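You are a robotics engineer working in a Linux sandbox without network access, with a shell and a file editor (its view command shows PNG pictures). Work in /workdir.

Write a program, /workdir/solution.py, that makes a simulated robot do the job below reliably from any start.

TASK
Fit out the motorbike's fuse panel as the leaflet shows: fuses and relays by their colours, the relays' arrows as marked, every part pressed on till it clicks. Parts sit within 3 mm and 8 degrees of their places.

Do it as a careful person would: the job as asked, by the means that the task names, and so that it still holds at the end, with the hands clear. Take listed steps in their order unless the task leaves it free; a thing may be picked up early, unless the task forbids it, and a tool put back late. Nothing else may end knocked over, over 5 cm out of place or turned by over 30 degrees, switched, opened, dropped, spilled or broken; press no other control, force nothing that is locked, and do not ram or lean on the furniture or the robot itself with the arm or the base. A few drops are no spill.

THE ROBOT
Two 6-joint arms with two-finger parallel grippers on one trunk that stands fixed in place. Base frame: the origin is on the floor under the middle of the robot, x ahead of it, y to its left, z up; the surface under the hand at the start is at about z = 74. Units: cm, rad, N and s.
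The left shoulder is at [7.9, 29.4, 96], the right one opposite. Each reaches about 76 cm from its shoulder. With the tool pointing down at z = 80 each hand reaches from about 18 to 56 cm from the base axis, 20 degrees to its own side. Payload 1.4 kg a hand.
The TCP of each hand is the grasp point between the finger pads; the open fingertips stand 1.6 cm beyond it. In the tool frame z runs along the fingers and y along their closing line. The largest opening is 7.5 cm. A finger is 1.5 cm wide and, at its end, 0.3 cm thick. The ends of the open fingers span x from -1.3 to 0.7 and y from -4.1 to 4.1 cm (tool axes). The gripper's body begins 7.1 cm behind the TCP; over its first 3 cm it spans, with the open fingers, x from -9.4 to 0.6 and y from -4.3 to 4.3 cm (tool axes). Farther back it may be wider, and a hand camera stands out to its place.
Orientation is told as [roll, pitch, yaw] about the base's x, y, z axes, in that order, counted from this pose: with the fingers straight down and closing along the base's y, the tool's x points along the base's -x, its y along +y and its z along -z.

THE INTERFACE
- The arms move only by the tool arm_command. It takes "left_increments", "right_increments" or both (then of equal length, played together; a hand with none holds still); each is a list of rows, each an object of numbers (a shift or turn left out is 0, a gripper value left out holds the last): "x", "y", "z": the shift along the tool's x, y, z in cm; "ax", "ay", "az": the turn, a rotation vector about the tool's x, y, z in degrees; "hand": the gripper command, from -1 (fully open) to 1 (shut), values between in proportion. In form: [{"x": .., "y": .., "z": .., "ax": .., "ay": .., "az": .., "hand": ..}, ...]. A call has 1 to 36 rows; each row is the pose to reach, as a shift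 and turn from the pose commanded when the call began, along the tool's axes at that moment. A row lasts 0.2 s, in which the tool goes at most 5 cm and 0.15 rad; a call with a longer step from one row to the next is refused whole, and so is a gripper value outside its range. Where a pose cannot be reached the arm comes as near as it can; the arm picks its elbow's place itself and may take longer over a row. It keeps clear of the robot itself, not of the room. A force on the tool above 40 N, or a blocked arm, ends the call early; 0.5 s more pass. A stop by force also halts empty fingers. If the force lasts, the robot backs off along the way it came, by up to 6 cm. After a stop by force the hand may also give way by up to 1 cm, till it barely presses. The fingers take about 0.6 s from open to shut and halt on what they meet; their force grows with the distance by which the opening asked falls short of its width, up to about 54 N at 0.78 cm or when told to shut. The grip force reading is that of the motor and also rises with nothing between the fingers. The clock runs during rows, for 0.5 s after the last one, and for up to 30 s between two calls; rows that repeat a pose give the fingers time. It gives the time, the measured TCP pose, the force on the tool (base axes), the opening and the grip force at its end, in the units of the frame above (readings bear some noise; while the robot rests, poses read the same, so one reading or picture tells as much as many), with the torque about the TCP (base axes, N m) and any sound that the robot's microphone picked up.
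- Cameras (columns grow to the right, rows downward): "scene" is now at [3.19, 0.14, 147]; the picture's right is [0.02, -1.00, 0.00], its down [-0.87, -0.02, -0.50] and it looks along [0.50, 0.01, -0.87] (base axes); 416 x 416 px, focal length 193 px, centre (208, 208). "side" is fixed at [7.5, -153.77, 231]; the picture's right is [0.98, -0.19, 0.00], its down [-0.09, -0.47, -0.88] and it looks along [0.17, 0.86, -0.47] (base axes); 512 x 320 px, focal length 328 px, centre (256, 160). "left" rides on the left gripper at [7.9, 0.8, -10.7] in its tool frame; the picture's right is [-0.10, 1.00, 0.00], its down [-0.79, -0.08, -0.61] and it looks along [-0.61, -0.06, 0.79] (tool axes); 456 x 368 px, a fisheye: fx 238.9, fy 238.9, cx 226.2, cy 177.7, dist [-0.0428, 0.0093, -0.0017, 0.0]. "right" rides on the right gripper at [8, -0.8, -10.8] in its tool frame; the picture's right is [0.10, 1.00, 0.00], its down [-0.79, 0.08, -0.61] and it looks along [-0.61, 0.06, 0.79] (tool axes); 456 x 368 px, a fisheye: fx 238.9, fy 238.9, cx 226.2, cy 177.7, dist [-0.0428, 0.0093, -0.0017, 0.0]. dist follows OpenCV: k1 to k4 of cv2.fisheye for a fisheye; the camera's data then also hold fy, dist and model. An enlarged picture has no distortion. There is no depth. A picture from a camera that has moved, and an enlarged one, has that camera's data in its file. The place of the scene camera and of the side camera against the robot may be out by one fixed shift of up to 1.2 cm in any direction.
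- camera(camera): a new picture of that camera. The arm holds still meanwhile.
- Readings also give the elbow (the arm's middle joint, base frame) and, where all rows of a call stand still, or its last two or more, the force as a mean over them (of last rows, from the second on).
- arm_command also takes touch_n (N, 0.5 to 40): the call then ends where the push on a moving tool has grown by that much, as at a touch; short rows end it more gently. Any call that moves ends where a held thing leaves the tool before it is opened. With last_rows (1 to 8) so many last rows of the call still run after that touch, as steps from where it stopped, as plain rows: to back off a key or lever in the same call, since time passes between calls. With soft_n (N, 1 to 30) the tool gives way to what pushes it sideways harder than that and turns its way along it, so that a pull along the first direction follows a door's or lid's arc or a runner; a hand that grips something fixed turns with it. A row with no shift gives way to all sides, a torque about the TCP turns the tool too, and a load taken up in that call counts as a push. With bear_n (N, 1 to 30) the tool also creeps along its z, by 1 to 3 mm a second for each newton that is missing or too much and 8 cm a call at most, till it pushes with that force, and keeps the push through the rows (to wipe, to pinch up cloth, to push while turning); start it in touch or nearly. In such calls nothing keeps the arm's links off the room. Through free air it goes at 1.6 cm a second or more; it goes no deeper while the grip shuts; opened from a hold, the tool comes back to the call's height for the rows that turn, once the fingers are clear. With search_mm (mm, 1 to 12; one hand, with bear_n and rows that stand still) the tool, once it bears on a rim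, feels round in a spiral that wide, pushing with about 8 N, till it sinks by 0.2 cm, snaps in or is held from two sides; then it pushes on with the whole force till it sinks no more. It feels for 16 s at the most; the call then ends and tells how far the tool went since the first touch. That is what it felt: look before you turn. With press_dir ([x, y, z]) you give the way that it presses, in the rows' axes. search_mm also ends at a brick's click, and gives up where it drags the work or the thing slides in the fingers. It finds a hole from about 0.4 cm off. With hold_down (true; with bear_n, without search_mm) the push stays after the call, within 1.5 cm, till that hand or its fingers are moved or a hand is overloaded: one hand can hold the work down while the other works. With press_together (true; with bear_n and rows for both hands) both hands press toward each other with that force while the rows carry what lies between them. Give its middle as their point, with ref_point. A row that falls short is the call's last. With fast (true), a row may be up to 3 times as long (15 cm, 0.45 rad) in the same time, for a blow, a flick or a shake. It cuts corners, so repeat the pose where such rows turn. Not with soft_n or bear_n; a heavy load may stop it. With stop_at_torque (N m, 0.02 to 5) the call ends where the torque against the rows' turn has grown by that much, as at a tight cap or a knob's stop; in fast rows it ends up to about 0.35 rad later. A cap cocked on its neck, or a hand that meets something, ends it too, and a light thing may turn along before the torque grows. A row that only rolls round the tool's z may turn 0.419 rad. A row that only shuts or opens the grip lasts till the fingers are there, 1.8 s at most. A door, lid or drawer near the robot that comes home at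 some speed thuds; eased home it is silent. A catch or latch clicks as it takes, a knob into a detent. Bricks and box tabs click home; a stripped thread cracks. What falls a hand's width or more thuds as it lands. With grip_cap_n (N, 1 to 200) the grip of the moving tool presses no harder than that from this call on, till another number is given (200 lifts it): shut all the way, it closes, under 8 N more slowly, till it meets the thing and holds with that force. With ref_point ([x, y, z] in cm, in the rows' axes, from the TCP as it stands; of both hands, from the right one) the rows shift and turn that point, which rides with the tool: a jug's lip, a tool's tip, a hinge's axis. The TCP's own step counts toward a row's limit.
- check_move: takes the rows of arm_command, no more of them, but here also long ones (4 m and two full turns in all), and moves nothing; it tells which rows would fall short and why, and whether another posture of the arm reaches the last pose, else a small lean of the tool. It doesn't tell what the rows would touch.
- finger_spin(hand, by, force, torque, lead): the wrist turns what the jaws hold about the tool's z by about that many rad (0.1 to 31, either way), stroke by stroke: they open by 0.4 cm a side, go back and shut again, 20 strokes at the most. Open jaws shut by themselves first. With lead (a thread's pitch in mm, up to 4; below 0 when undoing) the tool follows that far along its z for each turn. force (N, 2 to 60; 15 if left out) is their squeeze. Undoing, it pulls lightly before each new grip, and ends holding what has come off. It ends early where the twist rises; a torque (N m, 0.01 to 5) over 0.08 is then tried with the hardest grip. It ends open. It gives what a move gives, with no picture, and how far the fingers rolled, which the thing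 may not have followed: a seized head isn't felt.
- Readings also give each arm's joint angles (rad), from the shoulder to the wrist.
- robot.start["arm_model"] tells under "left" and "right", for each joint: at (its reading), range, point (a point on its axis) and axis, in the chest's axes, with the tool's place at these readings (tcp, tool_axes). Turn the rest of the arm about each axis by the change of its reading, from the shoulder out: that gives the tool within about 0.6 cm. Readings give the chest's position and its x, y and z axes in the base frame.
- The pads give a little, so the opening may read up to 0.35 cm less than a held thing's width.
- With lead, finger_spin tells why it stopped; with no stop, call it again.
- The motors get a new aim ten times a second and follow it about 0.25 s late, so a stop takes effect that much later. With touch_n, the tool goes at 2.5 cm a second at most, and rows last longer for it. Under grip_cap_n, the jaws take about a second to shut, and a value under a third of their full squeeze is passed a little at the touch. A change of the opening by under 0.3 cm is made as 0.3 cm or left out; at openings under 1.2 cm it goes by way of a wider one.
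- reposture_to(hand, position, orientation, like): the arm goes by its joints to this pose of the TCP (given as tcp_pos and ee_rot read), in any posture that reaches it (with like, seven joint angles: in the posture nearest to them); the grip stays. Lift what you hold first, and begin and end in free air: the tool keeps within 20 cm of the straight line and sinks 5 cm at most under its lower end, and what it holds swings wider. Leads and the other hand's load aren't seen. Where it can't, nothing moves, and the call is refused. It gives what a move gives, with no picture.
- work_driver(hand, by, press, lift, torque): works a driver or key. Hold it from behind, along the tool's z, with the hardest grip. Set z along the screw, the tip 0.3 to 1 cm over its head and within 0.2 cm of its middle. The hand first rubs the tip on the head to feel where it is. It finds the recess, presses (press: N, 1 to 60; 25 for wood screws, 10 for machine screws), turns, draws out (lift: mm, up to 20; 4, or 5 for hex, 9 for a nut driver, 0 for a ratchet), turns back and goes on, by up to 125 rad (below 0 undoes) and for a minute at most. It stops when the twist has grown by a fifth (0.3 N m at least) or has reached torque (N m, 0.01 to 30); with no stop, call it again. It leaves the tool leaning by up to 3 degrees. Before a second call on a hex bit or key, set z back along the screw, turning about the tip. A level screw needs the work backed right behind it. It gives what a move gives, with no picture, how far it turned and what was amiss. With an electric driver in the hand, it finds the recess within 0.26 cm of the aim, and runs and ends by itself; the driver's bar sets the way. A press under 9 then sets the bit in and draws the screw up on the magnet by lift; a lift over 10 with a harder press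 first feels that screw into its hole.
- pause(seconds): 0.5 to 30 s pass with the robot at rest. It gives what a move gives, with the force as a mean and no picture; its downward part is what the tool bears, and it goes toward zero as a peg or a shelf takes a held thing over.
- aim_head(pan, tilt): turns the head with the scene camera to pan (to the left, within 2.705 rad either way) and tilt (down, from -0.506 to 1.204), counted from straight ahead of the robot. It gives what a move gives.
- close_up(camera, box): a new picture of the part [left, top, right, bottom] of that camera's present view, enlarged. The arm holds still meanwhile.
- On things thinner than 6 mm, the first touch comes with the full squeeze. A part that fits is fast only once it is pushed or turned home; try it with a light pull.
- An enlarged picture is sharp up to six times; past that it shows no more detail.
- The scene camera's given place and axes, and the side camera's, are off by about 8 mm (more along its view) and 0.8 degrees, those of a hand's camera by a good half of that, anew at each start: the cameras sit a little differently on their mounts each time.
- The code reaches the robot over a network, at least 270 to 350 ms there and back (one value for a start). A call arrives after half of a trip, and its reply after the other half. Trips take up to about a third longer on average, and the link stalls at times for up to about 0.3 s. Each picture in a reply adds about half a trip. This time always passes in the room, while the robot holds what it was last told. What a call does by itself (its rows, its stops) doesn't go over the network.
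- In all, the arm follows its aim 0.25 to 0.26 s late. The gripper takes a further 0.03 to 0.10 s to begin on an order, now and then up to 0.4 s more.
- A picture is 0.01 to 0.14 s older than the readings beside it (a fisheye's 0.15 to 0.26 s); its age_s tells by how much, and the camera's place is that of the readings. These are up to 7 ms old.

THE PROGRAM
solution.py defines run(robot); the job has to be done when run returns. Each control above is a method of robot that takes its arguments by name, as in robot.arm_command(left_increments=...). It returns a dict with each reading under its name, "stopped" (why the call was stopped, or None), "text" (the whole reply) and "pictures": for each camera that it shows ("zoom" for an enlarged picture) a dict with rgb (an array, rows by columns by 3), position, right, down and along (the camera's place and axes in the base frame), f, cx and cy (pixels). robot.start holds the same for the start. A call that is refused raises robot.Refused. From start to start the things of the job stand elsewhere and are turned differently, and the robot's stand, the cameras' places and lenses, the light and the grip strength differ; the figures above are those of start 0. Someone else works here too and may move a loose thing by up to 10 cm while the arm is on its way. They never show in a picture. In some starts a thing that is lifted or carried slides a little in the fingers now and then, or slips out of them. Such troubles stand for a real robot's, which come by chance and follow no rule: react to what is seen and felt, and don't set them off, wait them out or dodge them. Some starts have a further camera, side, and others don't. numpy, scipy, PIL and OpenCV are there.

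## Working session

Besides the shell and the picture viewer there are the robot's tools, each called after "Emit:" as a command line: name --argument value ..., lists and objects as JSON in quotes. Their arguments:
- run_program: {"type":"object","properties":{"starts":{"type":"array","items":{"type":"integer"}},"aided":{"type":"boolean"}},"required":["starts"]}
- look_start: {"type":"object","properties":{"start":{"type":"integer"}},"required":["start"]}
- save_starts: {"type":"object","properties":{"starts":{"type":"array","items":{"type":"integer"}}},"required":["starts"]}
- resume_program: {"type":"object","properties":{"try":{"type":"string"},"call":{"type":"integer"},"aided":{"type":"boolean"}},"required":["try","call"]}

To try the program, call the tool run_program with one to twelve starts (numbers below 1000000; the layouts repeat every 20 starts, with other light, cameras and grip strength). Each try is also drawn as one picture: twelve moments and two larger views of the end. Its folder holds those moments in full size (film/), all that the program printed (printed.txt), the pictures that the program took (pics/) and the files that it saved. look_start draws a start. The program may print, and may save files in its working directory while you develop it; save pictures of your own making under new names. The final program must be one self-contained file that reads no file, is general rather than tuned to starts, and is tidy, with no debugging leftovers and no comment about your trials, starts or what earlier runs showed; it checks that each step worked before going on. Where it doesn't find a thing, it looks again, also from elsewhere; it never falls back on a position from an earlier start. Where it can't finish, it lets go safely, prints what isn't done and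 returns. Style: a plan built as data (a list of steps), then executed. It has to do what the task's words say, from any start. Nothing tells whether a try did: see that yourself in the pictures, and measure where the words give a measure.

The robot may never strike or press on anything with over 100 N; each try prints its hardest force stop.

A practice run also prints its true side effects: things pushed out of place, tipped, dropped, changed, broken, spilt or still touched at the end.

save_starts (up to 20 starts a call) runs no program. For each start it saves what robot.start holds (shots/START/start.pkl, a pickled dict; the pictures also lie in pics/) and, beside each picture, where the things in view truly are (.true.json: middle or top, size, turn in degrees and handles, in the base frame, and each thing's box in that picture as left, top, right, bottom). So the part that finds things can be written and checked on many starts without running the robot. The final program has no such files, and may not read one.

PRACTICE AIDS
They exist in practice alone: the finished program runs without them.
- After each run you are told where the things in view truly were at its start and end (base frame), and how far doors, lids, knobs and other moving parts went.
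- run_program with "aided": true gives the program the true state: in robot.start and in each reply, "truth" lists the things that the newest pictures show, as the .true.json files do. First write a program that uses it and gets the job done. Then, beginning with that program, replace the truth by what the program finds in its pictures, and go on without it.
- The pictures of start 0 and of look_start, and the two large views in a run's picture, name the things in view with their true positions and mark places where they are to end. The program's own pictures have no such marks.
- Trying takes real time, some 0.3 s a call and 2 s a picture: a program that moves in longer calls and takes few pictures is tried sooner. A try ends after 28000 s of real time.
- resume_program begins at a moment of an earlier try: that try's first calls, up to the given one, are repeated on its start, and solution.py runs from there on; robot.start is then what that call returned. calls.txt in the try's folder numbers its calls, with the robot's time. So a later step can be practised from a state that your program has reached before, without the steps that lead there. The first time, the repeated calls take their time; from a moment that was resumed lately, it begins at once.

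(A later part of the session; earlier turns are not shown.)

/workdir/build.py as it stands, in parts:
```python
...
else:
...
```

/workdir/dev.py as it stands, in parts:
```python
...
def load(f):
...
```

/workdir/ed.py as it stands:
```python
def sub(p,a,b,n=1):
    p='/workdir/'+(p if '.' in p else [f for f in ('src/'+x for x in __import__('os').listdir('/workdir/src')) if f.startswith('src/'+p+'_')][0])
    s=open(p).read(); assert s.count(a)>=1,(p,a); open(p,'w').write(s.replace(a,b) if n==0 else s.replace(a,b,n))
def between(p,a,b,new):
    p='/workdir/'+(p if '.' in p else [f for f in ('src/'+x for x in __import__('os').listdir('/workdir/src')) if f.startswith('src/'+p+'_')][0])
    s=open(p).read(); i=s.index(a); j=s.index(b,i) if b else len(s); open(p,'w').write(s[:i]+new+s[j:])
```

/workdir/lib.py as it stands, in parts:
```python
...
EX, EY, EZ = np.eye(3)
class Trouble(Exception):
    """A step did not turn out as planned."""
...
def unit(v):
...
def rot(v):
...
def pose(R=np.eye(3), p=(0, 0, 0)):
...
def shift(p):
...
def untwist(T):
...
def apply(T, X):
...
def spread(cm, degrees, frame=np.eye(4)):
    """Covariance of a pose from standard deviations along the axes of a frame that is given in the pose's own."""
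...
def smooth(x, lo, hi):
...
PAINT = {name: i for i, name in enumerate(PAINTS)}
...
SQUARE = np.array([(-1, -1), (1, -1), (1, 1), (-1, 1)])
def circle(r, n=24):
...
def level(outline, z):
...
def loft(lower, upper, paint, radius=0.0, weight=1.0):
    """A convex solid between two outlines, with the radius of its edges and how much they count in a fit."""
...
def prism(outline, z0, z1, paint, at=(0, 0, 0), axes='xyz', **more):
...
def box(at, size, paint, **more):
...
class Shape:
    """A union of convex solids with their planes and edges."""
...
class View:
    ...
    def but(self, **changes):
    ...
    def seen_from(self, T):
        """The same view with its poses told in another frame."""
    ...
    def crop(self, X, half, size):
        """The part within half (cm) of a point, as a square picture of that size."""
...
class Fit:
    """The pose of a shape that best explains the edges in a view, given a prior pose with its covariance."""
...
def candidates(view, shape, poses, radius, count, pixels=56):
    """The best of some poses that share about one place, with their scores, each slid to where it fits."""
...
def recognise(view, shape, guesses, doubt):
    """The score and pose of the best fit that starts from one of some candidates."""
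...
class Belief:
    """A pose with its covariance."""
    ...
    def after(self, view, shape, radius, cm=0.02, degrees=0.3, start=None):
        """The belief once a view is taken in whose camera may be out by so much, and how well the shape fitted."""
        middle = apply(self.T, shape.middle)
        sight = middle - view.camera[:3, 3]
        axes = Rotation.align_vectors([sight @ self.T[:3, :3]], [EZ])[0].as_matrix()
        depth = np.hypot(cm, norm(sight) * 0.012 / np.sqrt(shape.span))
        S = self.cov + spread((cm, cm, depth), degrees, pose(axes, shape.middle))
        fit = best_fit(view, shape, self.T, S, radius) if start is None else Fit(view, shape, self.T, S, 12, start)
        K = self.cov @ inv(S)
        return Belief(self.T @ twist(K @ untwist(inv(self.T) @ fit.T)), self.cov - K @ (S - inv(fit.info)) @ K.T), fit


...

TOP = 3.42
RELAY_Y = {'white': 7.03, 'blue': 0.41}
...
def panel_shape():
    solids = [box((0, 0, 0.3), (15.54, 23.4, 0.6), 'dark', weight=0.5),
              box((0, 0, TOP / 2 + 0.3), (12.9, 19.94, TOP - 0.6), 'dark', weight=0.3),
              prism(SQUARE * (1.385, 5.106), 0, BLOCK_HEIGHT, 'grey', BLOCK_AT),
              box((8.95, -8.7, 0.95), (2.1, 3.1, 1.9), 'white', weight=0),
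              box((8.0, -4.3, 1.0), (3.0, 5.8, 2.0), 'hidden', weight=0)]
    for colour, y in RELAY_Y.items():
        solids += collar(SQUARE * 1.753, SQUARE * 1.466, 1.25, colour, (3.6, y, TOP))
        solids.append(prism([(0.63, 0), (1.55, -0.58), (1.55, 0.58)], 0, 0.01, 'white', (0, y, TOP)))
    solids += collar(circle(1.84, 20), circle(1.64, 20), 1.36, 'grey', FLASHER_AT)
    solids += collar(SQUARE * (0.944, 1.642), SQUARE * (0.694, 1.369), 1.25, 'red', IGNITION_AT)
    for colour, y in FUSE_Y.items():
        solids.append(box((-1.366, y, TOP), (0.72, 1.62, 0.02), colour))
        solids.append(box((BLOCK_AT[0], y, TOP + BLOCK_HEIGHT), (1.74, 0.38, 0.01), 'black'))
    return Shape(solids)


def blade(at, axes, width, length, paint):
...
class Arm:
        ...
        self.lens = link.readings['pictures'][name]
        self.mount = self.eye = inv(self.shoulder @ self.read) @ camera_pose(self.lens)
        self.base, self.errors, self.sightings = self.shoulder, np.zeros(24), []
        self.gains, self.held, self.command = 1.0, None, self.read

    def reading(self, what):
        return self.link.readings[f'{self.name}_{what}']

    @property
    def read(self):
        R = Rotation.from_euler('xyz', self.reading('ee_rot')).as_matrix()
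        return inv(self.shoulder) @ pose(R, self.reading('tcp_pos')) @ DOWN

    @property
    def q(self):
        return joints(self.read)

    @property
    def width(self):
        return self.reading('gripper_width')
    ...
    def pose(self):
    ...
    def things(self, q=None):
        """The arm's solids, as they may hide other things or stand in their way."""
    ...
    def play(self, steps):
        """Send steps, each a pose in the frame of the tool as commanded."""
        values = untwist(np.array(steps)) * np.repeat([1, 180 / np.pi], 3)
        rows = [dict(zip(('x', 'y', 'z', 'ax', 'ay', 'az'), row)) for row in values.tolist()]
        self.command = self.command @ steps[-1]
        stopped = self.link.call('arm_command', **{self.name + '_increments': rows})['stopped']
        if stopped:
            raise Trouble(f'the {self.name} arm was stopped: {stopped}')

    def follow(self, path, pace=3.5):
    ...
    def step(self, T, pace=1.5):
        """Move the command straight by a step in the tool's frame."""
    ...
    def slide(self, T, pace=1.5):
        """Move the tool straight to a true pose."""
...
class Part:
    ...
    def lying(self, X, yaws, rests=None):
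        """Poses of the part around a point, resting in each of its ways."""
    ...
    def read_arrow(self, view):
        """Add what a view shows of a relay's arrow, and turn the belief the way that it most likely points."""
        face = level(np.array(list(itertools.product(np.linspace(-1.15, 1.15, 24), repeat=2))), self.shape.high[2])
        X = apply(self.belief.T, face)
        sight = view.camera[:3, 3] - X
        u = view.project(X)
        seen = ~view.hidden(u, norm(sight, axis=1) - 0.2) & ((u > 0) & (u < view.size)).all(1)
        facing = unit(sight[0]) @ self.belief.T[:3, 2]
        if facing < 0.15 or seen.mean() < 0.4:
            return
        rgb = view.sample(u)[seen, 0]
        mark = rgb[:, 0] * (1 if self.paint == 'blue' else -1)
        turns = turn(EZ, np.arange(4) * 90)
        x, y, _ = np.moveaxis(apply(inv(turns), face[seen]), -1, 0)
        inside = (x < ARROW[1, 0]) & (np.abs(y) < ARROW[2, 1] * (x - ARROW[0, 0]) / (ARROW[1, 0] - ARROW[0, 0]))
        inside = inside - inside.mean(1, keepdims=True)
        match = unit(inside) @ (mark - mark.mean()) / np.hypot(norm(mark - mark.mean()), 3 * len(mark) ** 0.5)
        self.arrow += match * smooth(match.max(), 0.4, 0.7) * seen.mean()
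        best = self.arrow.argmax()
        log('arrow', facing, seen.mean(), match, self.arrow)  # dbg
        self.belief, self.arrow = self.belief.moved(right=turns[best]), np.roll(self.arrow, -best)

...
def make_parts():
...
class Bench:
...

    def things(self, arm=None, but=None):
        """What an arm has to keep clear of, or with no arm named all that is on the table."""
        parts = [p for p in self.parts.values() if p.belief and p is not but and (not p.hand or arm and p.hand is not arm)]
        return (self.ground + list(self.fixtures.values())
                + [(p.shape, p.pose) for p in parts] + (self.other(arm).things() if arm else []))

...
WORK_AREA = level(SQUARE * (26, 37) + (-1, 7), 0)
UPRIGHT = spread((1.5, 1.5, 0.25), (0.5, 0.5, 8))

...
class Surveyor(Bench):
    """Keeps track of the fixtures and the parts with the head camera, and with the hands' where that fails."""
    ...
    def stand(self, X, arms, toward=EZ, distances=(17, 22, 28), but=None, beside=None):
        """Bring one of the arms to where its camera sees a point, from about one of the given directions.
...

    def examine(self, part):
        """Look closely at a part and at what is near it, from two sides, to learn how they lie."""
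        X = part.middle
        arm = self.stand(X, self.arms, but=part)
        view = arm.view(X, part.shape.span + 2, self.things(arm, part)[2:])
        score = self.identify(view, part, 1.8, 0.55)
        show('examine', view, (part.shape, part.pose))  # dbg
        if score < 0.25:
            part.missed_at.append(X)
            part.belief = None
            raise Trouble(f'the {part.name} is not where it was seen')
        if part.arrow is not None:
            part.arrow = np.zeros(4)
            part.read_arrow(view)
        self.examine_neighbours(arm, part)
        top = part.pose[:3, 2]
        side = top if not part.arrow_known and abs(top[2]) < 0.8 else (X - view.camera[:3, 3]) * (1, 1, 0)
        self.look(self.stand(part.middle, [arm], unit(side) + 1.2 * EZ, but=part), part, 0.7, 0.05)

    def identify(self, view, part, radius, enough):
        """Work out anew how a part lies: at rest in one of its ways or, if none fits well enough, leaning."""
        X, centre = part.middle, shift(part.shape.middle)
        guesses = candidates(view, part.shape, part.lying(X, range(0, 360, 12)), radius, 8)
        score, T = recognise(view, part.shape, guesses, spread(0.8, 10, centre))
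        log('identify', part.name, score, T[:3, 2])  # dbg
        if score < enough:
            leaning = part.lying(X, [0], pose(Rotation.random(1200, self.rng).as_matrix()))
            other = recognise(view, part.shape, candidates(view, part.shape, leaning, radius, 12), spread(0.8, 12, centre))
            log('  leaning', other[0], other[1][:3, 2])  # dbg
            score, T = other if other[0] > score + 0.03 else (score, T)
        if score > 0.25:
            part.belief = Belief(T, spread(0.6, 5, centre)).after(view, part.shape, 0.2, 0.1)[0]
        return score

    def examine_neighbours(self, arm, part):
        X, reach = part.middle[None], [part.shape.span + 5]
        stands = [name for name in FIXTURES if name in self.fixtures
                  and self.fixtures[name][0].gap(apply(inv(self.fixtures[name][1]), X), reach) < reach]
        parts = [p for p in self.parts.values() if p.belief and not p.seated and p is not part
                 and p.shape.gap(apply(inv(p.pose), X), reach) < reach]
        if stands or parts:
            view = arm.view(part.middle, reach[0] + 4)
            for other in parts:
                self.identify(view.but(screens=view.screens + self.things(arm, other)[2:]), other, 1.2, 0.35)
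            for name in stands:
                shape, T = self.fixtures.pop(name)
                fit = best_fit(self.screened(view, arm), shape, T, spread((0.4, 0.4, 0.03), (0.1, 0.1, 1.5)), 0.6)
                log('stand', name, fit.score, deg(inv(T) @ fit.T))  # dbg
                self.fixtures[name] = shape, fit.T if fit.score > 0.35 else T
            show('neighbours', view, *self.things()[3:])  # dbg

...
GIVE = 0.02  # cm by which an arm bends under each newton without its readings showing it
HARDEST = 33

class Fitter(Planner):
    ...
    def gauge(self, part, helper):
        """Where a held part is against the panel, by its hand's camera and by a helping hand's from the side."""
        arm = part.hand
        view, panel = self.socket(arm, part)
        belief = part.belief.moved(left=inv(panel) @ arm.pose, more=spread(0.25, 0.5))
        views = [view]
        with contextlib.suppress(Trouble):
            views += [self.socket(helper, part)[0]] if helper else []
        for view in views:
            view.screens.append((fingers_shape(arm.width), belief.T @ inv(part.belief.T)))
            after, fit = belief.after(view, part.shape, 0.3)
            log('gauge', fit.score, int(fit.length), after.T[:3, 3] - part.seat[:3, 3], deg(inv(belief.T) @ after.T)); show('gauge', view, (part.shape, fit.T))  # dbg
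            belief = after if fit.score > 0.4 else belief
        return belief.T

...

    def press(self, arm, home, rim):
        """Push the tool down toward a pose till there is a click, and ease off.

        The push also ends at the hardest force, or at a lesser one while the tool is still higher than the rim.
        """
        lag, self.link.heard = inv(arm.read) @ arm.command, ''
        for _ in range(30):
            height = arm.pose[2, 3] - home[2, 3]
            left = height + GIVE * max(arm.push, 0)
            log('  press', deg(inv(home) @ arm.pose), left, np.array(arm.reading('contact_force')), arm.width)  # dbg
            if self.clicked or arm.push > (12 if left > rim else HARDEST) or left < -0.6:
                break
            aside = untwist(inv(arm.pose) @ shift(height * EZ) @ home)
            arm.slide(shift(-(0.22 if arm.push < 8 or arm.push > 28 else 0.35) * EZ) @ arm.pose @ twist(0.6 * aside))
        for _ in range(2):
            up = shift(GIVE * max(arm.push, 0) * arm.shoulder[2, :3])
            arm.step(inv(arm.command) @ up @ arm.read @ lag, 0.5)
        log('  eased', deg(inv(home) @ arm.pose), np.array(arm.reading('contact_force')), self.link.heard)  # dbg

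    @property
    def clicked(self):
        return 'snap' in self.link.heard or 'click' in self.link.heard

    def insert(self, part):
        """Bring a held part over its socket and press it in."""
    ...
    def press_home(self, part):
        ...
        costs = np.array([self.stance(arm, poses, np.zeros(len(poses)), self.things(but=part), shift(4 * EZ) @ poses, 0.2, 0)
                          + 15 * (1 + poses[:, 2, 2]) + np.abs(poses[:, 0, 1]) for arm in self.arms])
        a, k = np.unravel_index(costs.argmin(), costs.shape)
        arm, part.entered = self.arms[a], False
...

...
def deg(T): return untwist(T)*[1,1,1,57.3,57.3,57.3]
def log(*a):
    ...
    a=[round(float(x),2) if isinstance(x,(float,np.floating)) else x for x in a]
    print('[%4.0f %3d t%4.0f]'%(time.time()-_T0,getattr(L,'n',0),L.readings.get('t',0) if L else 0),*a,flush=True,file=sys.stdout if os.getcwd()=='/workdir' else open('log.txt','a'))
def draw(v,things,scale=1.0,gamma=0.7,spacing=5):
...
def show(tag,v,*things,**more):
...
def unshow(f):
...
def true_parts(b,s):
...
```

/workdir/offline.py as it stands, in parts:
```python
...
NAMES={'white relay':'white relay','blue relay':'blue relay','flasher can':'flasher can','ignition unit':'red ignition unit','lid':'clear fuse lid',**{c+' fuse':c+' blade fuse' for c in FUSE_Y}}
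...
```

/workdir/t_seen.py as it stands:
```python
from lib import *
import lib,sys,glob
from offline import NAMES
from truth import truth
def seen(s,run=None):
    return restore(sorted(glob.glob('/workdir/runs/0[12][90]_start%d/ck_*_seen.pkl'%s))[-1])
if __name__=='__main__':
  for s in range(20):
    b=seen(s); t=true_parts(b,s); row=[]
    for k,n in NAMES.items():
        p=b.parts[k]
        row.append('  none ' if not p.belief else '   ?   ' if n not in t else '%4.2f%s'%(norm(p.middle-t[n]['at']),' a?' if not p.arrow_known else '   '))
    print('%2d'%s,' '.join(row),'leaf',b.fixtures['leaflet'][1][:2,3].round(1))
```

```bash
cd /workdir && cat > /tmp/e.py <<'EOF'
import sys; sys.path.insert(0,'/workdir')
from ed import *
sub('d',"TOP = 3.42","PLATE, TOP = 0.82, 3.64")
sub('d',"""box((0, 0, 0.3), (15.54, 23.4, 0.6), 'dark', weight=0.5),
              box((0, 0, TOP / 2 + 0.3), (12.9, 19.94, TOP - 0.6), 'dark', weight=0.3),""",
"""prism(SQUARE * (7.77, 11.7), 0, PLATE, 'dark', weight=0.5),
              prism(SQUARE * (6.45, 9.97), PLATE, TOP, 'dark', weight=0.3),""")
sub('d',"box((8.95, -8.7, 0.95), (2.1, 3.1, 1.9)","box((8.95, -8.7, 1.06), (2.1, 3.1, 2.12)")
sub('d',"box((8.0, -4.3, 1.0), (3.0, 5.8, 2.0)","box((8.0, -4.3, 1.1), (3.0, 5.8, 2.2)")
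sub('c',"        depth = np.hypot(cm, norm(sight) * 0.012 / np.sqrt(shape.span))",
"        depth = np.hypot(cm, norm(sight) * (0.035 if shape.paint[0] == PAINT['metal'] else 0.012) / np.sqrt(shape.span))")
sub('e',"""    @property
    def push(self):
        return self.reading('contact_force')[2]
""","""    @property
    def force(self):
        return self.base[:3, :3] @ self.reading('contact_force')
""")
sub('e',"""        if stopped:
            raise""","""        if stopped:
            self.command = self.read
            raise""")
between('j',"    def press(self","    @property\n    def clicked",'''    def press(self, arm, home, rim):
        """Push the tool down toward a pose till there is a click, giving way to the side once in touch, and ease off.

        The push also ends at the hardest force, or at a lesser one while the tool is still higher than the rim.
        """
        lag, self.link.heard = inv(arm.read) @ arm.command, ''
        for _ in range(30):
            T, force = arm.pose, arm.force
            left = T[2, 3] - home[2, 3] + GIVE * max(force[2], 0)
            log('  press', deg(T @ inv(home))[3:], (T - home)[:3, 3], left, force, arm.width)  # dbg
            if self.clicked or force[2] > (13 if left > rim else HARDEST) or left < -1.8:
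                break
            aside = 0.6 * (home - T)[:2, 3] if force[2] < 5 else 0.04 * force[:2]
            down = 0.45 if 5 < force[2] < 28 and left < rim else 0.22
            try:
                arm.slide(pose(rot(0.5 * untwist(home @ inv(T))[3:]) @ T[:3, :3], T[:3, 3] + (*aside, -down)))
            except Trouble:
                break
        for _ in range(2):
            arm.step(inv(arm.command) @ shift(GIVE * max(arm.force[2], 0) * EZ) @ arm.read @ lag, 0.5)
        log('  eased', deg(inv(home) @ arm.pose), arm.force, self.link.heard)  # dbg

''')
sub('j',"HARDEST = 33","HARDEST = 36")
sub('j',"""        for view in views:
            view.screens.append""","""        for view, radius in zip(views, (0.3, 0.25 * part.shape.span)):
            view.screens.append""")
sub('j',"after, fit = belief.after(view, part.shape, 0.3)","after, fit = belief.after(view, part.shape, radius)")
sub('j',"np.abs(poses[:, 0, 1]) for arm","2 * np.abs(poses[:, 1, 1]) for arm")
between('h',"    def examine(self","    def examine_neighbours",'''    def examine(self, part):
        """Look closely at a part and at what is near it, from two or three sides, to learn how they lie."""
        X = part.middle
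        arm = self.stand(X, self.arms, but=part)
        views = [arm.view(X, part.shape.span + 2, self.things(arm, part)[2:])]
        score, T = self.identify(views[0], part, X, 1.8, 0.6)
        show('examine', views[0], (part.shape, T))  # dbg
        for rival in [self.parts[name] for name in LOOKALIKES.get(part.name, ())]:
            if score < 0.7 and not rival.seated:
                other, S = self.identify(views[0].but(screens=self.things(arm, part, rival)[2:]), rival, X, 1.8, 0.6)
                if other > max(score, 0.4):
                    score, rival.belief = 0, Belief(S, spread(0.6, 5))
        if score > 0.2:
            part.belief, part.arrow = Belief(T, spread(0.6, 5)), None if part.arrow is None else np.zeros(4)
            part.read_arrow(views[0])
            self.examine_neighbours(arm, part)
            score = self.confirm(arm, part, views)
        if score < 0.3:
            part.missed_at.append(X)
            part.belief = None
            raise Trouble(f'the {part.name} is not where it was seen')

    def confirm(self, arm, part, views):
        """Take views from other sides till they agree on how a part lies, and tell how well they do."""
        guesses, top = [(part.pose, views[0])], part.pose[:3, 2]
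        side = top if not part.arrow_known and abs(top[2]) < 0.8 else (part.middle - views[0].camera[:3, 3]) * (1, 1, 0)
        for sides in (unit(side), np.outer((1, -1), np.cross(EZ, unit(side)))):
            self.stand(part.middle, [arm], sides + 1.2 * EZ, but=part)
            views.append(arm.view(part.middle, part.shape.span + 1.5, self.things(arm, part)[2:]))
            guesses.append((self.identify(views[-1], part, part.middle, 1.0, 0.6)[1], views[-1]))
            trials = [consensus([own] + [view for view in views if view is not own], part.shape, T) for T, own in guesses]
            score, part.belief = max(trials, key=lambda trial: trial[0])
            part.arrow = None if part.arrow is None else np.zeros(4)
            for view in views:
                part.read_arrow(view)
            log('confirm', part.name, np.array([t[0] for t in trials]), part.middle, part.pose[:3, 2]); show('confirm', views[-1], (part.shape, part.pose))  # dbg
            if score > 0.55:
                break
        return score

    @staticmethod
    def identify(view, part, X, radius, enough):
        """The score and pose of a part near a point: at rest in one of its ways or, if none fits well enough, leaning."""
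        doubt = spread(0.8, 11, shift(part.shape.middle))
        best = recognise(view, part.shape, candidates(view, part.shape, part.lying(X, range(0, 360, 12)), radius, 8), doubt)
        log('identify', part.name, best[0], best[1][:3, 2])  # dbg
        if best[0] < enough:
            leaning = part.lying(X, [0], pose(Rotation.random(1200, np.random.default_rng(3)).as_matrix()))
            other = recognise(view, part.shape, candidates(view, part.shape, leaning, radius, 12), doubt)
            log('  leaning', other[0], other[1][:3, 2])  # dbg
            best = other if other[0] > best[0] + 0.03 else best
        score, T = best
        sight, lowest = apply(T, part.shape.middle) - view.camera[:3, 3], apply(T, part.corners)[:, 2].min()
        return score, shift(-sight * lowest / sight[2] * (lowest < 0.45)) @ T

''')
sub('h',"""                self.identify(view.but(screens=view.screens + self.things(arm, other)[2:]), other, 1.2, 0.35)
""","""                clear = view.but(screens=view.screens + self.things(arm, other)[2:])
                score, T = self.identify(clear, other, other.middle, 1.2, 0.4)
                other.belief = Belief(T, spread(0.6, 5)) if score > 0.25 else other.belief
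""")
sub('h',"""        if part.arrow is not None:
            part.read_arrow(view)
""","""        part.read_arrow(view)
""")
sub('j',"""        if part.arrow is not None:
            part.read_arrow(view)
""","""        part.read_arrow(view)
""")
sub('h',"UPRIGHT = ","LOOKALIKES = {'white relay': ['flasher can', 'lid'], 'flasher can': ['white relay', 'lid']}\nUPRIGHT = ")
sub('f',"        face = level(np.array(list(itertools.product(np.linspace(-1.15","        if self.arrow is None:\n            return\n        face = level(np.array(list(itertools.product(np.linspace(-1.15")
sub('g','''    def things(self, arm=None, but=None):
        """What an arm has to keep clear of, or with no arm named all that is on the table."""
        parts = [p for p in self.parts.values() if p.belief and p is not but and''','''    def things(self, arm=None, but=None, nor=None):
        """What an arm has to keep clear of, or with no arm named all that is on the table, but for up to two parts."""
        parts = [p for p in self.parts.values() if p.belief and p not in (but, nor) and''')
s=open('/workdir/src/c_vision.py').read()
open('/workdir/src/c_vision.py','w').write(s.rstrip('\n')+'''


def consensus(views, shape, T):
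    """How well one pose near T can explain all of some views, and the belief that they give together."""
    centre = shift(shape.middle)
    belief = Belief(T, spread(0.6, 5, centre))
    for k, view in enumerate(views):
        belief = belief.after(view, shape, 0.7 if k else 0.2, 0.08)[0]
    scores = [recognise(view, shape, [(0, belief.T)], spread(0.08, 0.6, centre))[0] for view in views]
    return np.mean(scores) * smooth(apply(belief.T, shape.points)[:, 2].min(), -0.9, -0.3), belief


''')
EOF
python3 /tmp/e.py && python3 build.py && cat > t_two.py <<'EOF'
from lib import *
import lib,sys,glob,time
from t_seen import seen
from offline import NAMES
P=make_parts(); lib.log=lambda *a:0
up=shift(0.22*EZ)
def name_of(sh): return [k for k,p in P.items() if len(p.shape.solids)==len(sh.solids) and p.shape.paint[0]==sh.paint[0] and abs(p.shape.span-sh.span)<.05][0]
for s in eval(sys.argv[1]):
    d=glob.glob('/workdir/runs/0[12][90]_start%d'%s)[-1]; fs=sorted(glob.glob(d+'/d*_examine.pkl')+glob.glob(d+'/d*_look.pkl')); row=[]
    b=seen(s); t=true_parts(b,s)
    for f,g in zip(fs,fs[1:]):
        if 'examine' not in f or 'look' not in g: continue
        (v1,t1),(v2,t2)=unshow(f),unshow(g); v1,v2=v1.seen_from(inv(up)),v2.seen_from(inv(up))
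        p=P[name_of(t1[0][0])]; X=apply(up@t1[0][1],p.shape.middle)
        s1,T1=Surveyor.identify(v1,p,X,1.8,0.6); s2,T2=Surveyor.identify(v2,p,apply(T1,p.shape.middle),1.0,0.6)
        a,c=consensus([v1,v2],p.shape,T1),consensus([v2,v1],p.shape,T2); sc,B=max(a,c,key=lambda x:x[0])
        n=NAMES[p.name]; e=norm(apply(B.T,p.shape.middle)-t[n]['at']) if n in t else -1
        txt='%s %.2f %.2f>%.2f %.2f e%.1f z%.1f'%(p.name[:1]+p.name.split()[-1][:1],s1,s2,a[0],c[0],e,apply(B.T,p.corners)[:,2].min())
        if p.name in LOOKALIKES and s1<.7:
            txt+=' rivals '+' '.join('%.2f'%Surveyor.identify(v1.but(screens=v1.screens[:2]),P[r],X,1.8,0.6)[0] for r in LOOKALIKES[p.name])
        if sc<.62 or e>.7 or 'riv' in txt: row.append(txt)
    print(s,' | '.join(row),flush=True)
EOF
export OMP_NUM_THREADS=1 OPENBLAS_NUM_THREADS=1; (python3 t_two.py "range(0,10)" > /tmp/two0.txt 2>&1 &  python3 t_two.py "range(10,20)" > /tmp/two1.txt 2>&1; wait); cat /tmp/two0.txt /tmp/two1.txt
```

```text
1930 lines
0 fc 0.61 0.58>0.61 0.50 e0.2 z0.1 rivals 0.24 0.47
1 fc 0.53 0.53>0.21 0.42 e0.5 z-0.4 rivals 0.22 0.47 | iu 0.83 0.74>0.79 0.79 e0.9 z0.0
2 fc 0.64 0.74>0.70 0.71 e0.2 z1.1 rivals 0.36 0.42 | ll 0.65 0.63>0.61 0.62 e0.6 z0.1
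3 fc 0.53 0.60>0.55 0.55 e0.4 z0.2 rivals 0.28 0.55
4 fc 0.45 0.47>0.44 0.43 e0.5 z0.1 rivals 0.19 0.30
5 wr 0.31 0.25>0.27 0.26 e28.1 z1.3 rivals 0.66 0.43 | fc 0.53 0.56>0.28 0.14 e27.7 z-0.4 rivals 0.69 0.65 | ll 0.65 0.55>0.59 0.58 e0.5 z0.1
6 br 0.58 0.63>0.36 0.53 e0.3 z-0.1 | br 0.64 0.54>0.60 0.60 e0.4 z-0.2 | wr 0.66 0.65>0.64 0.64 e0.3 z-0.2 rivals 0.41 0.56 | fc 0.54 0.58>0.51 0.56 e0.4 z0.1 rivals 0.31 0.49 | gf 0.64 0.52>0.19 0.56 e0.5 z0.3
7 fc 0.52 0.55>0.52 0.48 e0.5 z0.1 rivals 0.24 0.36
8 fc 0.59 0.57>0.53 0.54 e0.5 z-0.4 rivals 0.26 0.45
9 br 0.67 0.60>0.62 0.61 e0.4 z-0.4 | fc 0.54 0.57>0.53 0.53 e0.6 z0.1 rivals 0.26 0.41
10 fc 0.62 0.54>0.58 0.57 e0.1 z1.5 rivals 0.24 0.36
11 fc 0.48 0.38>0.00 0.00 e38.8 z-2.1 rivals 0.23 0.31 | bf 0.85 0.68>0.76 0.76 e5.7 z0.3
12 
13 br 0.61 0.57>0.46 0.57 e0.8 z0.9 | wr 0.74 0.64>0.68 0.68 e0.8 z-0.3 | fc 0.48 0.54>0.34 0.40 e0.6 z0.3 rivals 0.20 0.39 | iu 0.89 0.71>0.77 0.77 e0.9 z0.0 | yf 0.90 0.77>0.80 0.80 e0.9 z0.0 | rf 0.78 0.76>0.73 0.76 e1.0 z-0.1 | bf 0.87 0.68>0.76 0.76 e0.7 z0.0 | ll 0.69 0.67>0.67 0.68 e1.5 z-0.0
14 fc 0.52 0.63>0.55 0.56 e6.2 z-0.1 rivals 0.36 0.48
15 br 0.65 0.43>0.48 0.44 e0.6 z-0.4 | wr 0.67 0.71>0.69 0.69 e0.4 z-0.3 rivals 0.45 0.44 | fc 0.56 0.49>0.54 0.54 e0.3 z0.2 rivals 0.26 0.51
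16 iu 0.83 0.81>0.82 0.82 e0.7 z-0.2
17 br 0.68 0.41>0.53 0.50 e0.5 z-0.2 | wr 0.67 0.61>0.63 0.63 e0.3 z-0.2 rivals 0.36 0.74 | fc 0.52 0.62>0.54 0.54 e0.2 z-0.0 rivals 0.33 0.41
18 br 0.62 0.60>0.61 0.59 e0.4 z-0.2 | fc 0.55 0.64>0.52 0.54 e0.4 z0.2 rivals 0.35 0.43
19 fc 0.55 0.55>0.34 0.32 e0.5 z-0.5 rivals 0.28 0.42 | yf 0.92 0.84>0.88 0.87 e6.6 z0.1
```

```bash
cd /workdir && python3 - <<'EOF'
import sys; sys.path.insert(0,'/workdir')
from ed import *
sub('h',"LOOKALIKES = {'white relay': ['flasher can', 'lid'], 'flasher can': ['white relay', 'lid']}","LOOKALIKES = {'white relay': ['flasher can'], 'flasher can': ['white relay']}")
EOF
python3 build.py; cat > t_can.py <<'EOF'
from lib import *
import lib,sys,glob,time
P=make_parts(); lib.log=lambda *a:0
up=shift(0.22*EZ)
def name_of(sh): return [k for k,p in P.items() if len(p.shape.solids)==len(sh.solids) and p.shape.paint[0]==sh.paint[0] and abs(p.shape.span-sh.span)<.05][0]
ims=[]
for s in eval(sys.argv[1]):
    d=glob.glob('/workdir/runs/0[12][90]_start%d'%s)[-1]; fs=sorted(glob.glob(d+'/d*_examine.pkl')+glob.glob(d+'/d*_look.pkl')); row=[]
    for f,g in zip(fs,fs[1:]):
        if 'examine' not in f or 'look' not in g: continue
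        (v1,t1),(v2,t2)=unshow(f),unshow(g); v1,v2=v1.seen_from(inv(up)),v2.seen_from(inv(up))
        p=P[name_of(t1[0][0])]; X=apply(up@t1[0][1],p.shape.middle)
        if p.name!='flasher can': continue
        s1,T1=Surveyor.identify(v1,p,X,1.8,0.6); s2,T2=Surveyor.identify(v2,p,apply(T1,p.shape.middle),1.0,0.6)
        a,c=consensus([v1,v2],p.shape,T1),consensus([v2,v1],p.shape,T2); sc,B=max(a,c,key=lambda x:x[0])
        print(s,apply(T1,p.shape.middle),T1[:3,2],apply(T2,p.shape.middle),T2[:3,2],apply(B.T,p.shape.middle),B.T[:3,2])
        ims.append(np.hstack([cv2.resize(draw(v,[(p.shape,T)]),(330,330)) for v,T in((v1,T1),(v2,T2),(v1,B.T),(v2,B.T))]))
cv2.imwrite('/tmp/m.png',np.vstack(ims))
EOF
python3 t_can.py "[1,19,13]"
```

```text
1930 lines
1 [ 10.97 -18.92   1.58] [-0.31 -0.95  0.07] [ 11.05 -18.95   1.51] [-0.31 -0.95 -0.  ] [ 11.   -18.92   1.09] [-0.3  -0.95 -0.  ]
19 [  6.81 -24.06   1.65] [-0.79  0.61 -0.07] [  6.85 -24.15   1.5 ] [-0.79  0.62 -0.  ] [  6.81 -24.01   1.03] [-0.79  0.62  0.06]
13 [  6.98 -16.19   1.57] [-0.42 -0.91 -0.03] [  6.11 -16.     1.51] [-0.4  -0.91  0.01] [  6.13 -15.89   1.86] [-0.41 -0.91 -0.02]
```

View /tmp/m.png

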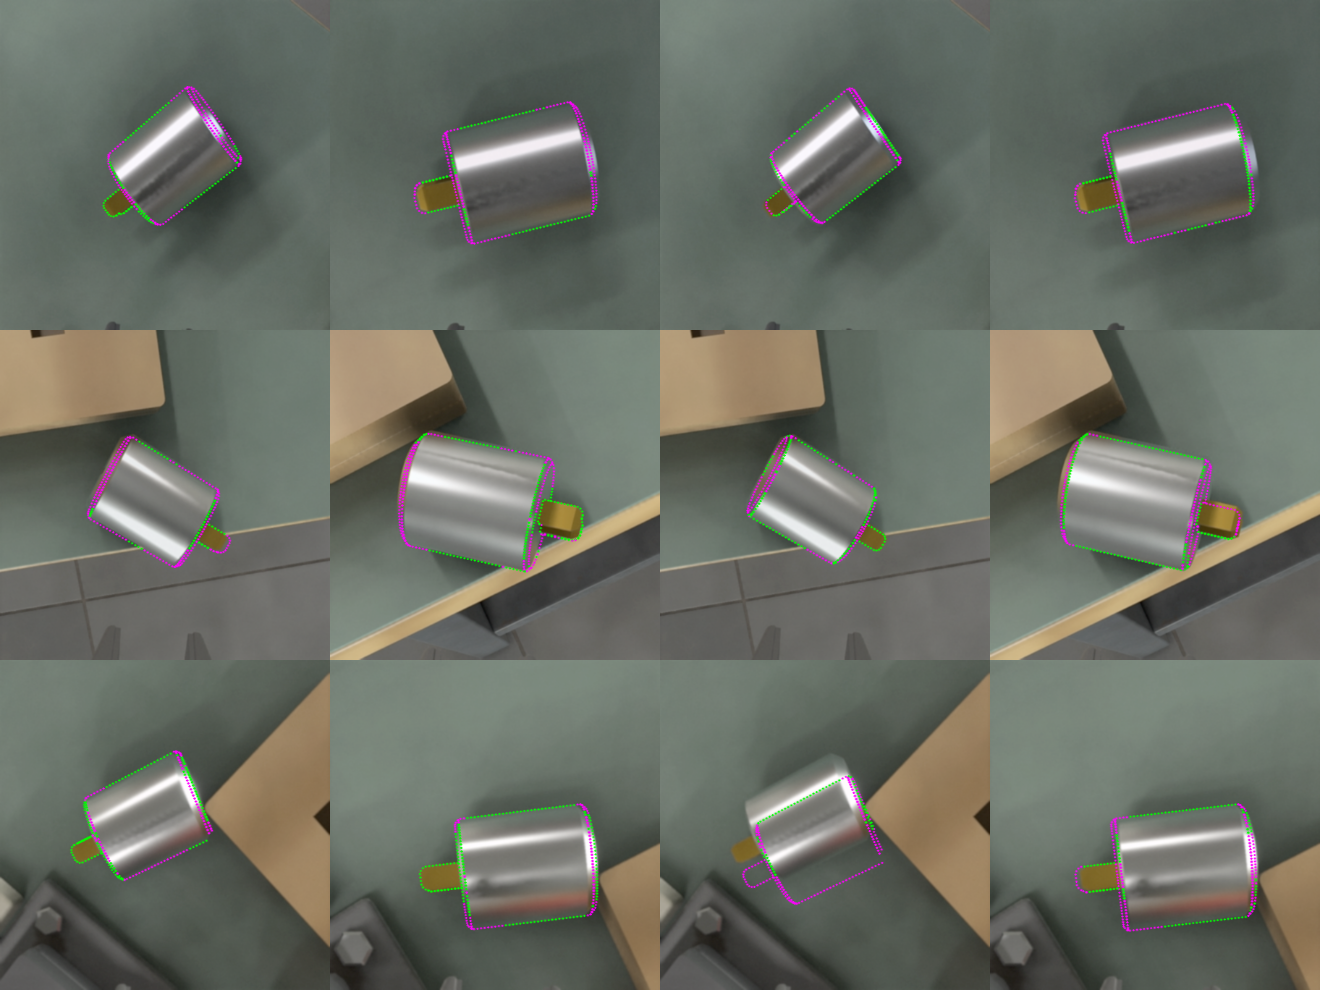

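```bash
cd /workdir && cat > t_can2.py <<'EOF'
from lib import *
import lib,sys,glob,time,pickle
P=make_parts(); lib.log=lambda *a:0
up=shift(0.22*EZ); p=P['flasher can']; out=[]
for s in range(20):
    d=glob.glob('/workdir/runs/0[12][90]_start%d'%s)[-1]; fs=sorted(glob.glob(d+'/d*_examine.pkl')+glob.glob(d+'/d*_look.pkl'))
    for f,g in zip(fs,fs[1:]):
        if 'examine' not in f or 'look' not in g: continue
        (v1,t1),(v2,t2)=unshow(f),unshow(g); v1,v2=v1.seen_from(inv(up)),v2.seen_from(inv(up))
        if t1[0][0].paint[0]!=PAINT['metal'] or t1[0][0].span>4: continue
        X=apply(up@t1[0][1],p.shape.middle)
        s1,T1=Surveyor.identify(v1,p,X,1.8,0.3); s2,T2=Surveyor.identify(v2,p,apply(T1,p.shape.middle),1.0,0.3)
        m1,m2=apply(T1,p.shape.middle),apply(T2,p.shape.middle); print(s,round(s1,2),round(s2,2),m1,m2-m1)
        if norm(m2-m1)<0.5: out.append((s,[(v.crop(m,3.3,330),T) for v,m,T in((v1,m1,T1),(v2,m2,T2))]))
pickle.dump(out,open('/tmp/cans.pkl','wb'))
ims=[cv2.resize((255*(np.clip(v.rgb[...,::-1],0,255)/255.)**.7).astype(np.uint8),(440,440),interpolation=cv2.INTER_CUBIC) for s,vs in out[:6] for v,T in vs[1:]]
cv2.imwrite('/tmp/m.png',np.vstack([np.hstack(ims[:3]),np.hstack(ims[3:6])]))
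EOF
python3 t_can2.py
```

```text
0 0.61 0.5 [10.22 11.57  1.51] [0.04 0.03 0.1 ]
1 0.53 0.53 [ 10.97 -18.92   1.58] [ 0.08 -0.03 -0.07]
2 0.64 0.74 [ 8.41 -6.79  2.48] [0.18 0.21 0.42]
3 0.53 0.6 [-22.47  -5.35   1.53] [0.04 0.17 0.04]
4 0.45 0.47 [-17.5  -13.54   1.61] [-0.21 -0.1  -0.06]
5 0.53 0.39 [ 6.56 12.29  1.61] [-0.85 -0.92  0.72]
6 0.54 0.58 [-13.68   0.71   1.52] [-0.03  0.19  0.02]
7 0.52 0.55 [-16.77 -19.94   1.55] [-0.06 -0.08 -0.05]
8 0.59 0.57 [ 11.8  -20.24   1.51] [0.01 0.13 0.01]
9 0.54 0.57 [-21.12 -15.41   1.55] [ 0.01  0.18 -0.01]
10 0.62 0.37 [ 8.37 -7.66  3.27] [ 0.4  -1.22  1.27]
11 0.48 0.38 [ 7.63 35.58  2.35] [-0.15  0.06  0.07]
13 0.45 0.54 [  6.98 -16.19   1.56] [-0.87  0.19 -0.05]
14 0.52 0.63 [-12.09  -1.63   1.53] [-0.04 -0.    0.03]
15 0.56 0.49 [  3.22 -14.77   1.94] [ 0.02 -0.07 -0.45]
16 0.73 0.66 [  4.11 -23.88   2.41] [-0.09 -0.12  0.1 ]
17 0.52 0.62 [-11.79  -5.76   1.58] [ 0.1   0.03 -0.07]
18 0.55 0.64 [-10.47  -5.     1.59] [ 0.24 -0.08 -0.06]
19 0.55 0.55 [  6.81 -24.06   1.65] [ 0.05 -0.09 -0.15]
```

View /tmp/m.png

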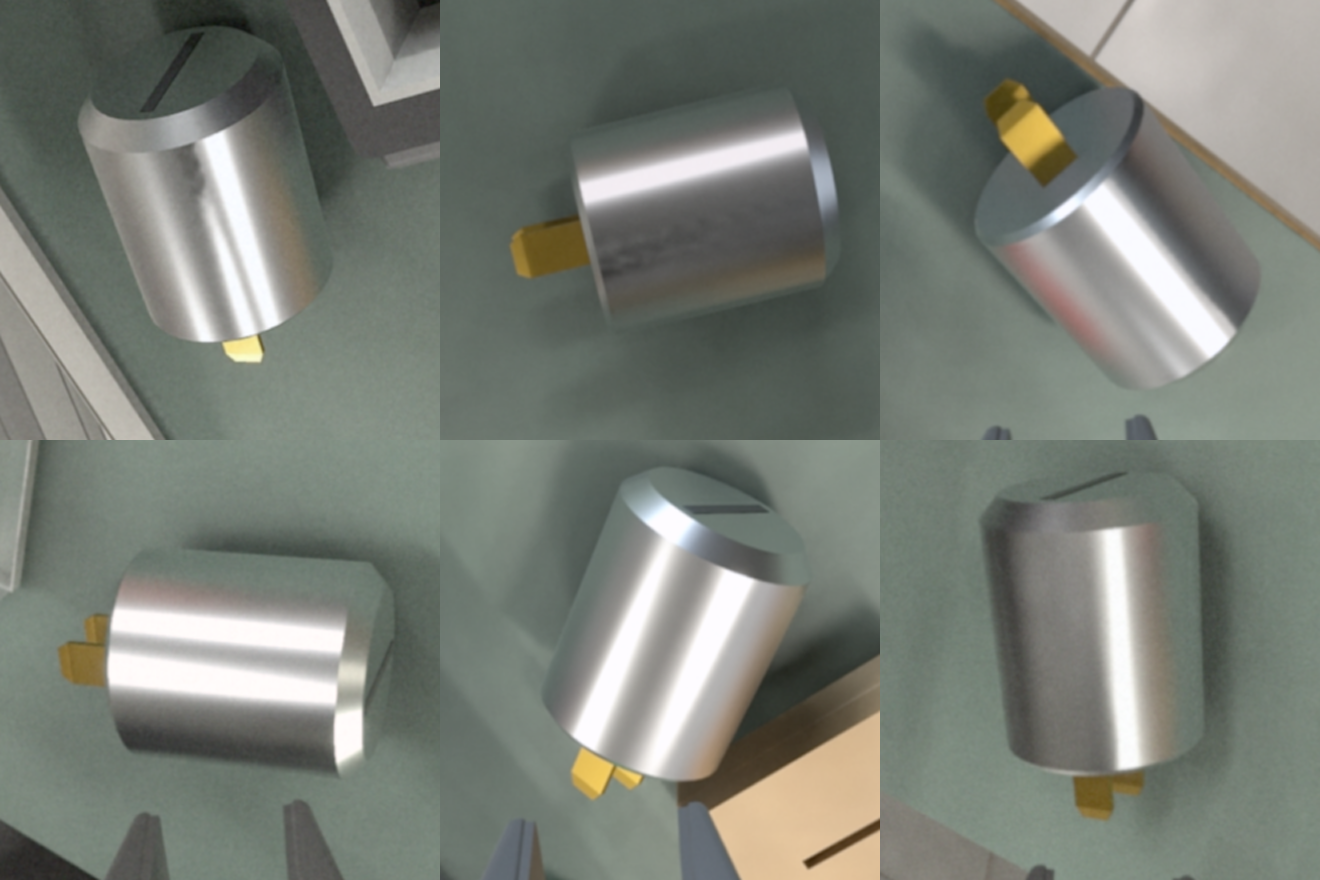

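```bash
cd /workdir && cat > t_can3.py <<'EOF'
from lib import *
import lib,pickle
data=pickle.load(open('/tmp/cans.pkl','rb'))
def mk(r=1.5,H=3.6,cz=0.3,cr=0.3,b=0.1,bl=1.1,by=0.49,bw=0.63,sl=2.0,sw=0.16,ax=1):
    rings=[level(circle(a,32),z) for a,z in((r-b,0),(r,b),(r,H-cz),(r-cr,H))]
    return Shape([loft(rings[i],rings[i+1],'metal') for i in(1,0,2)]+[box((0,0,H),(sw,sl,0.02) if ax else (sl,sw,0.02),'black')]
      +[blade((0,y,0),'xzy',bw,bl,'brass') for y in(-by,by)])
def score(**k):
    sh=mk(**k); out=[]
    for s,vs in data:
        for v,T in vs:
            c=shift(sh.middle); f=Fit(v,sh,T,spread((.3,.3,.03),6,pose(T[:3,:3].T,sh.middle)),8,spacing=5); out.append(f.score)
    return np.mean(out)
k=dict(r=1.5,H=3.6,cz=0.3,cr=0.3,b=0.1,bl=1.1,by=0.49,bw=0.63,sl=2.0,sw=0.16)
print(score(ax=0),score(ax=1)); best=score(**k)
for st in(0.06,0.03):
  for n in k:
    for sg in(1,-1):
        while True:
            k2=dict(k); k2[n]+=sg*st*(2 if n=='sl' else .5 if n in('sw','b') else 1); s=score(**k2)
            if s>best+0.0005: best,k=s,k2
            else: break
  print(best,{a:round(b,2) for a,b in k.items()},flush=True)
sh=mk(**k); ims=[cv2.resize(draw(v,[(sh,Fit(v,sh,T,spread(.3,6),8).T)]),(330,330)) for s,vs in data[:8] for v,T in vs[1:]]
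cv2.imwrite('/tmp/m.png',np.vstack([np.hstack(ims[:4]),np.hstack(ims[4:8])]))
EOF
python3 t_can3.py
```

```text
0.5726367793792233 0.5880313553023391
0.590728035910986 {'r': 1.5, 'H': 3.6, 'cz': 0.3, 'cr': 0.3, 'b': 0.1, 'bl': 1.1, 'by': 0.49, 'bw': 0.63, 'sl': 2.0, 'sw': 0.22}
0.5930953870967733 {'r': 1.5, 'H': 3.63, 'cz': 0.3, 'cr': 0.3, 'b': 0.1, 'bl': 1.1, 'by': 0.52, 'bw': 0.63, 'sl': 2.0, 'sw': 0.22}
```

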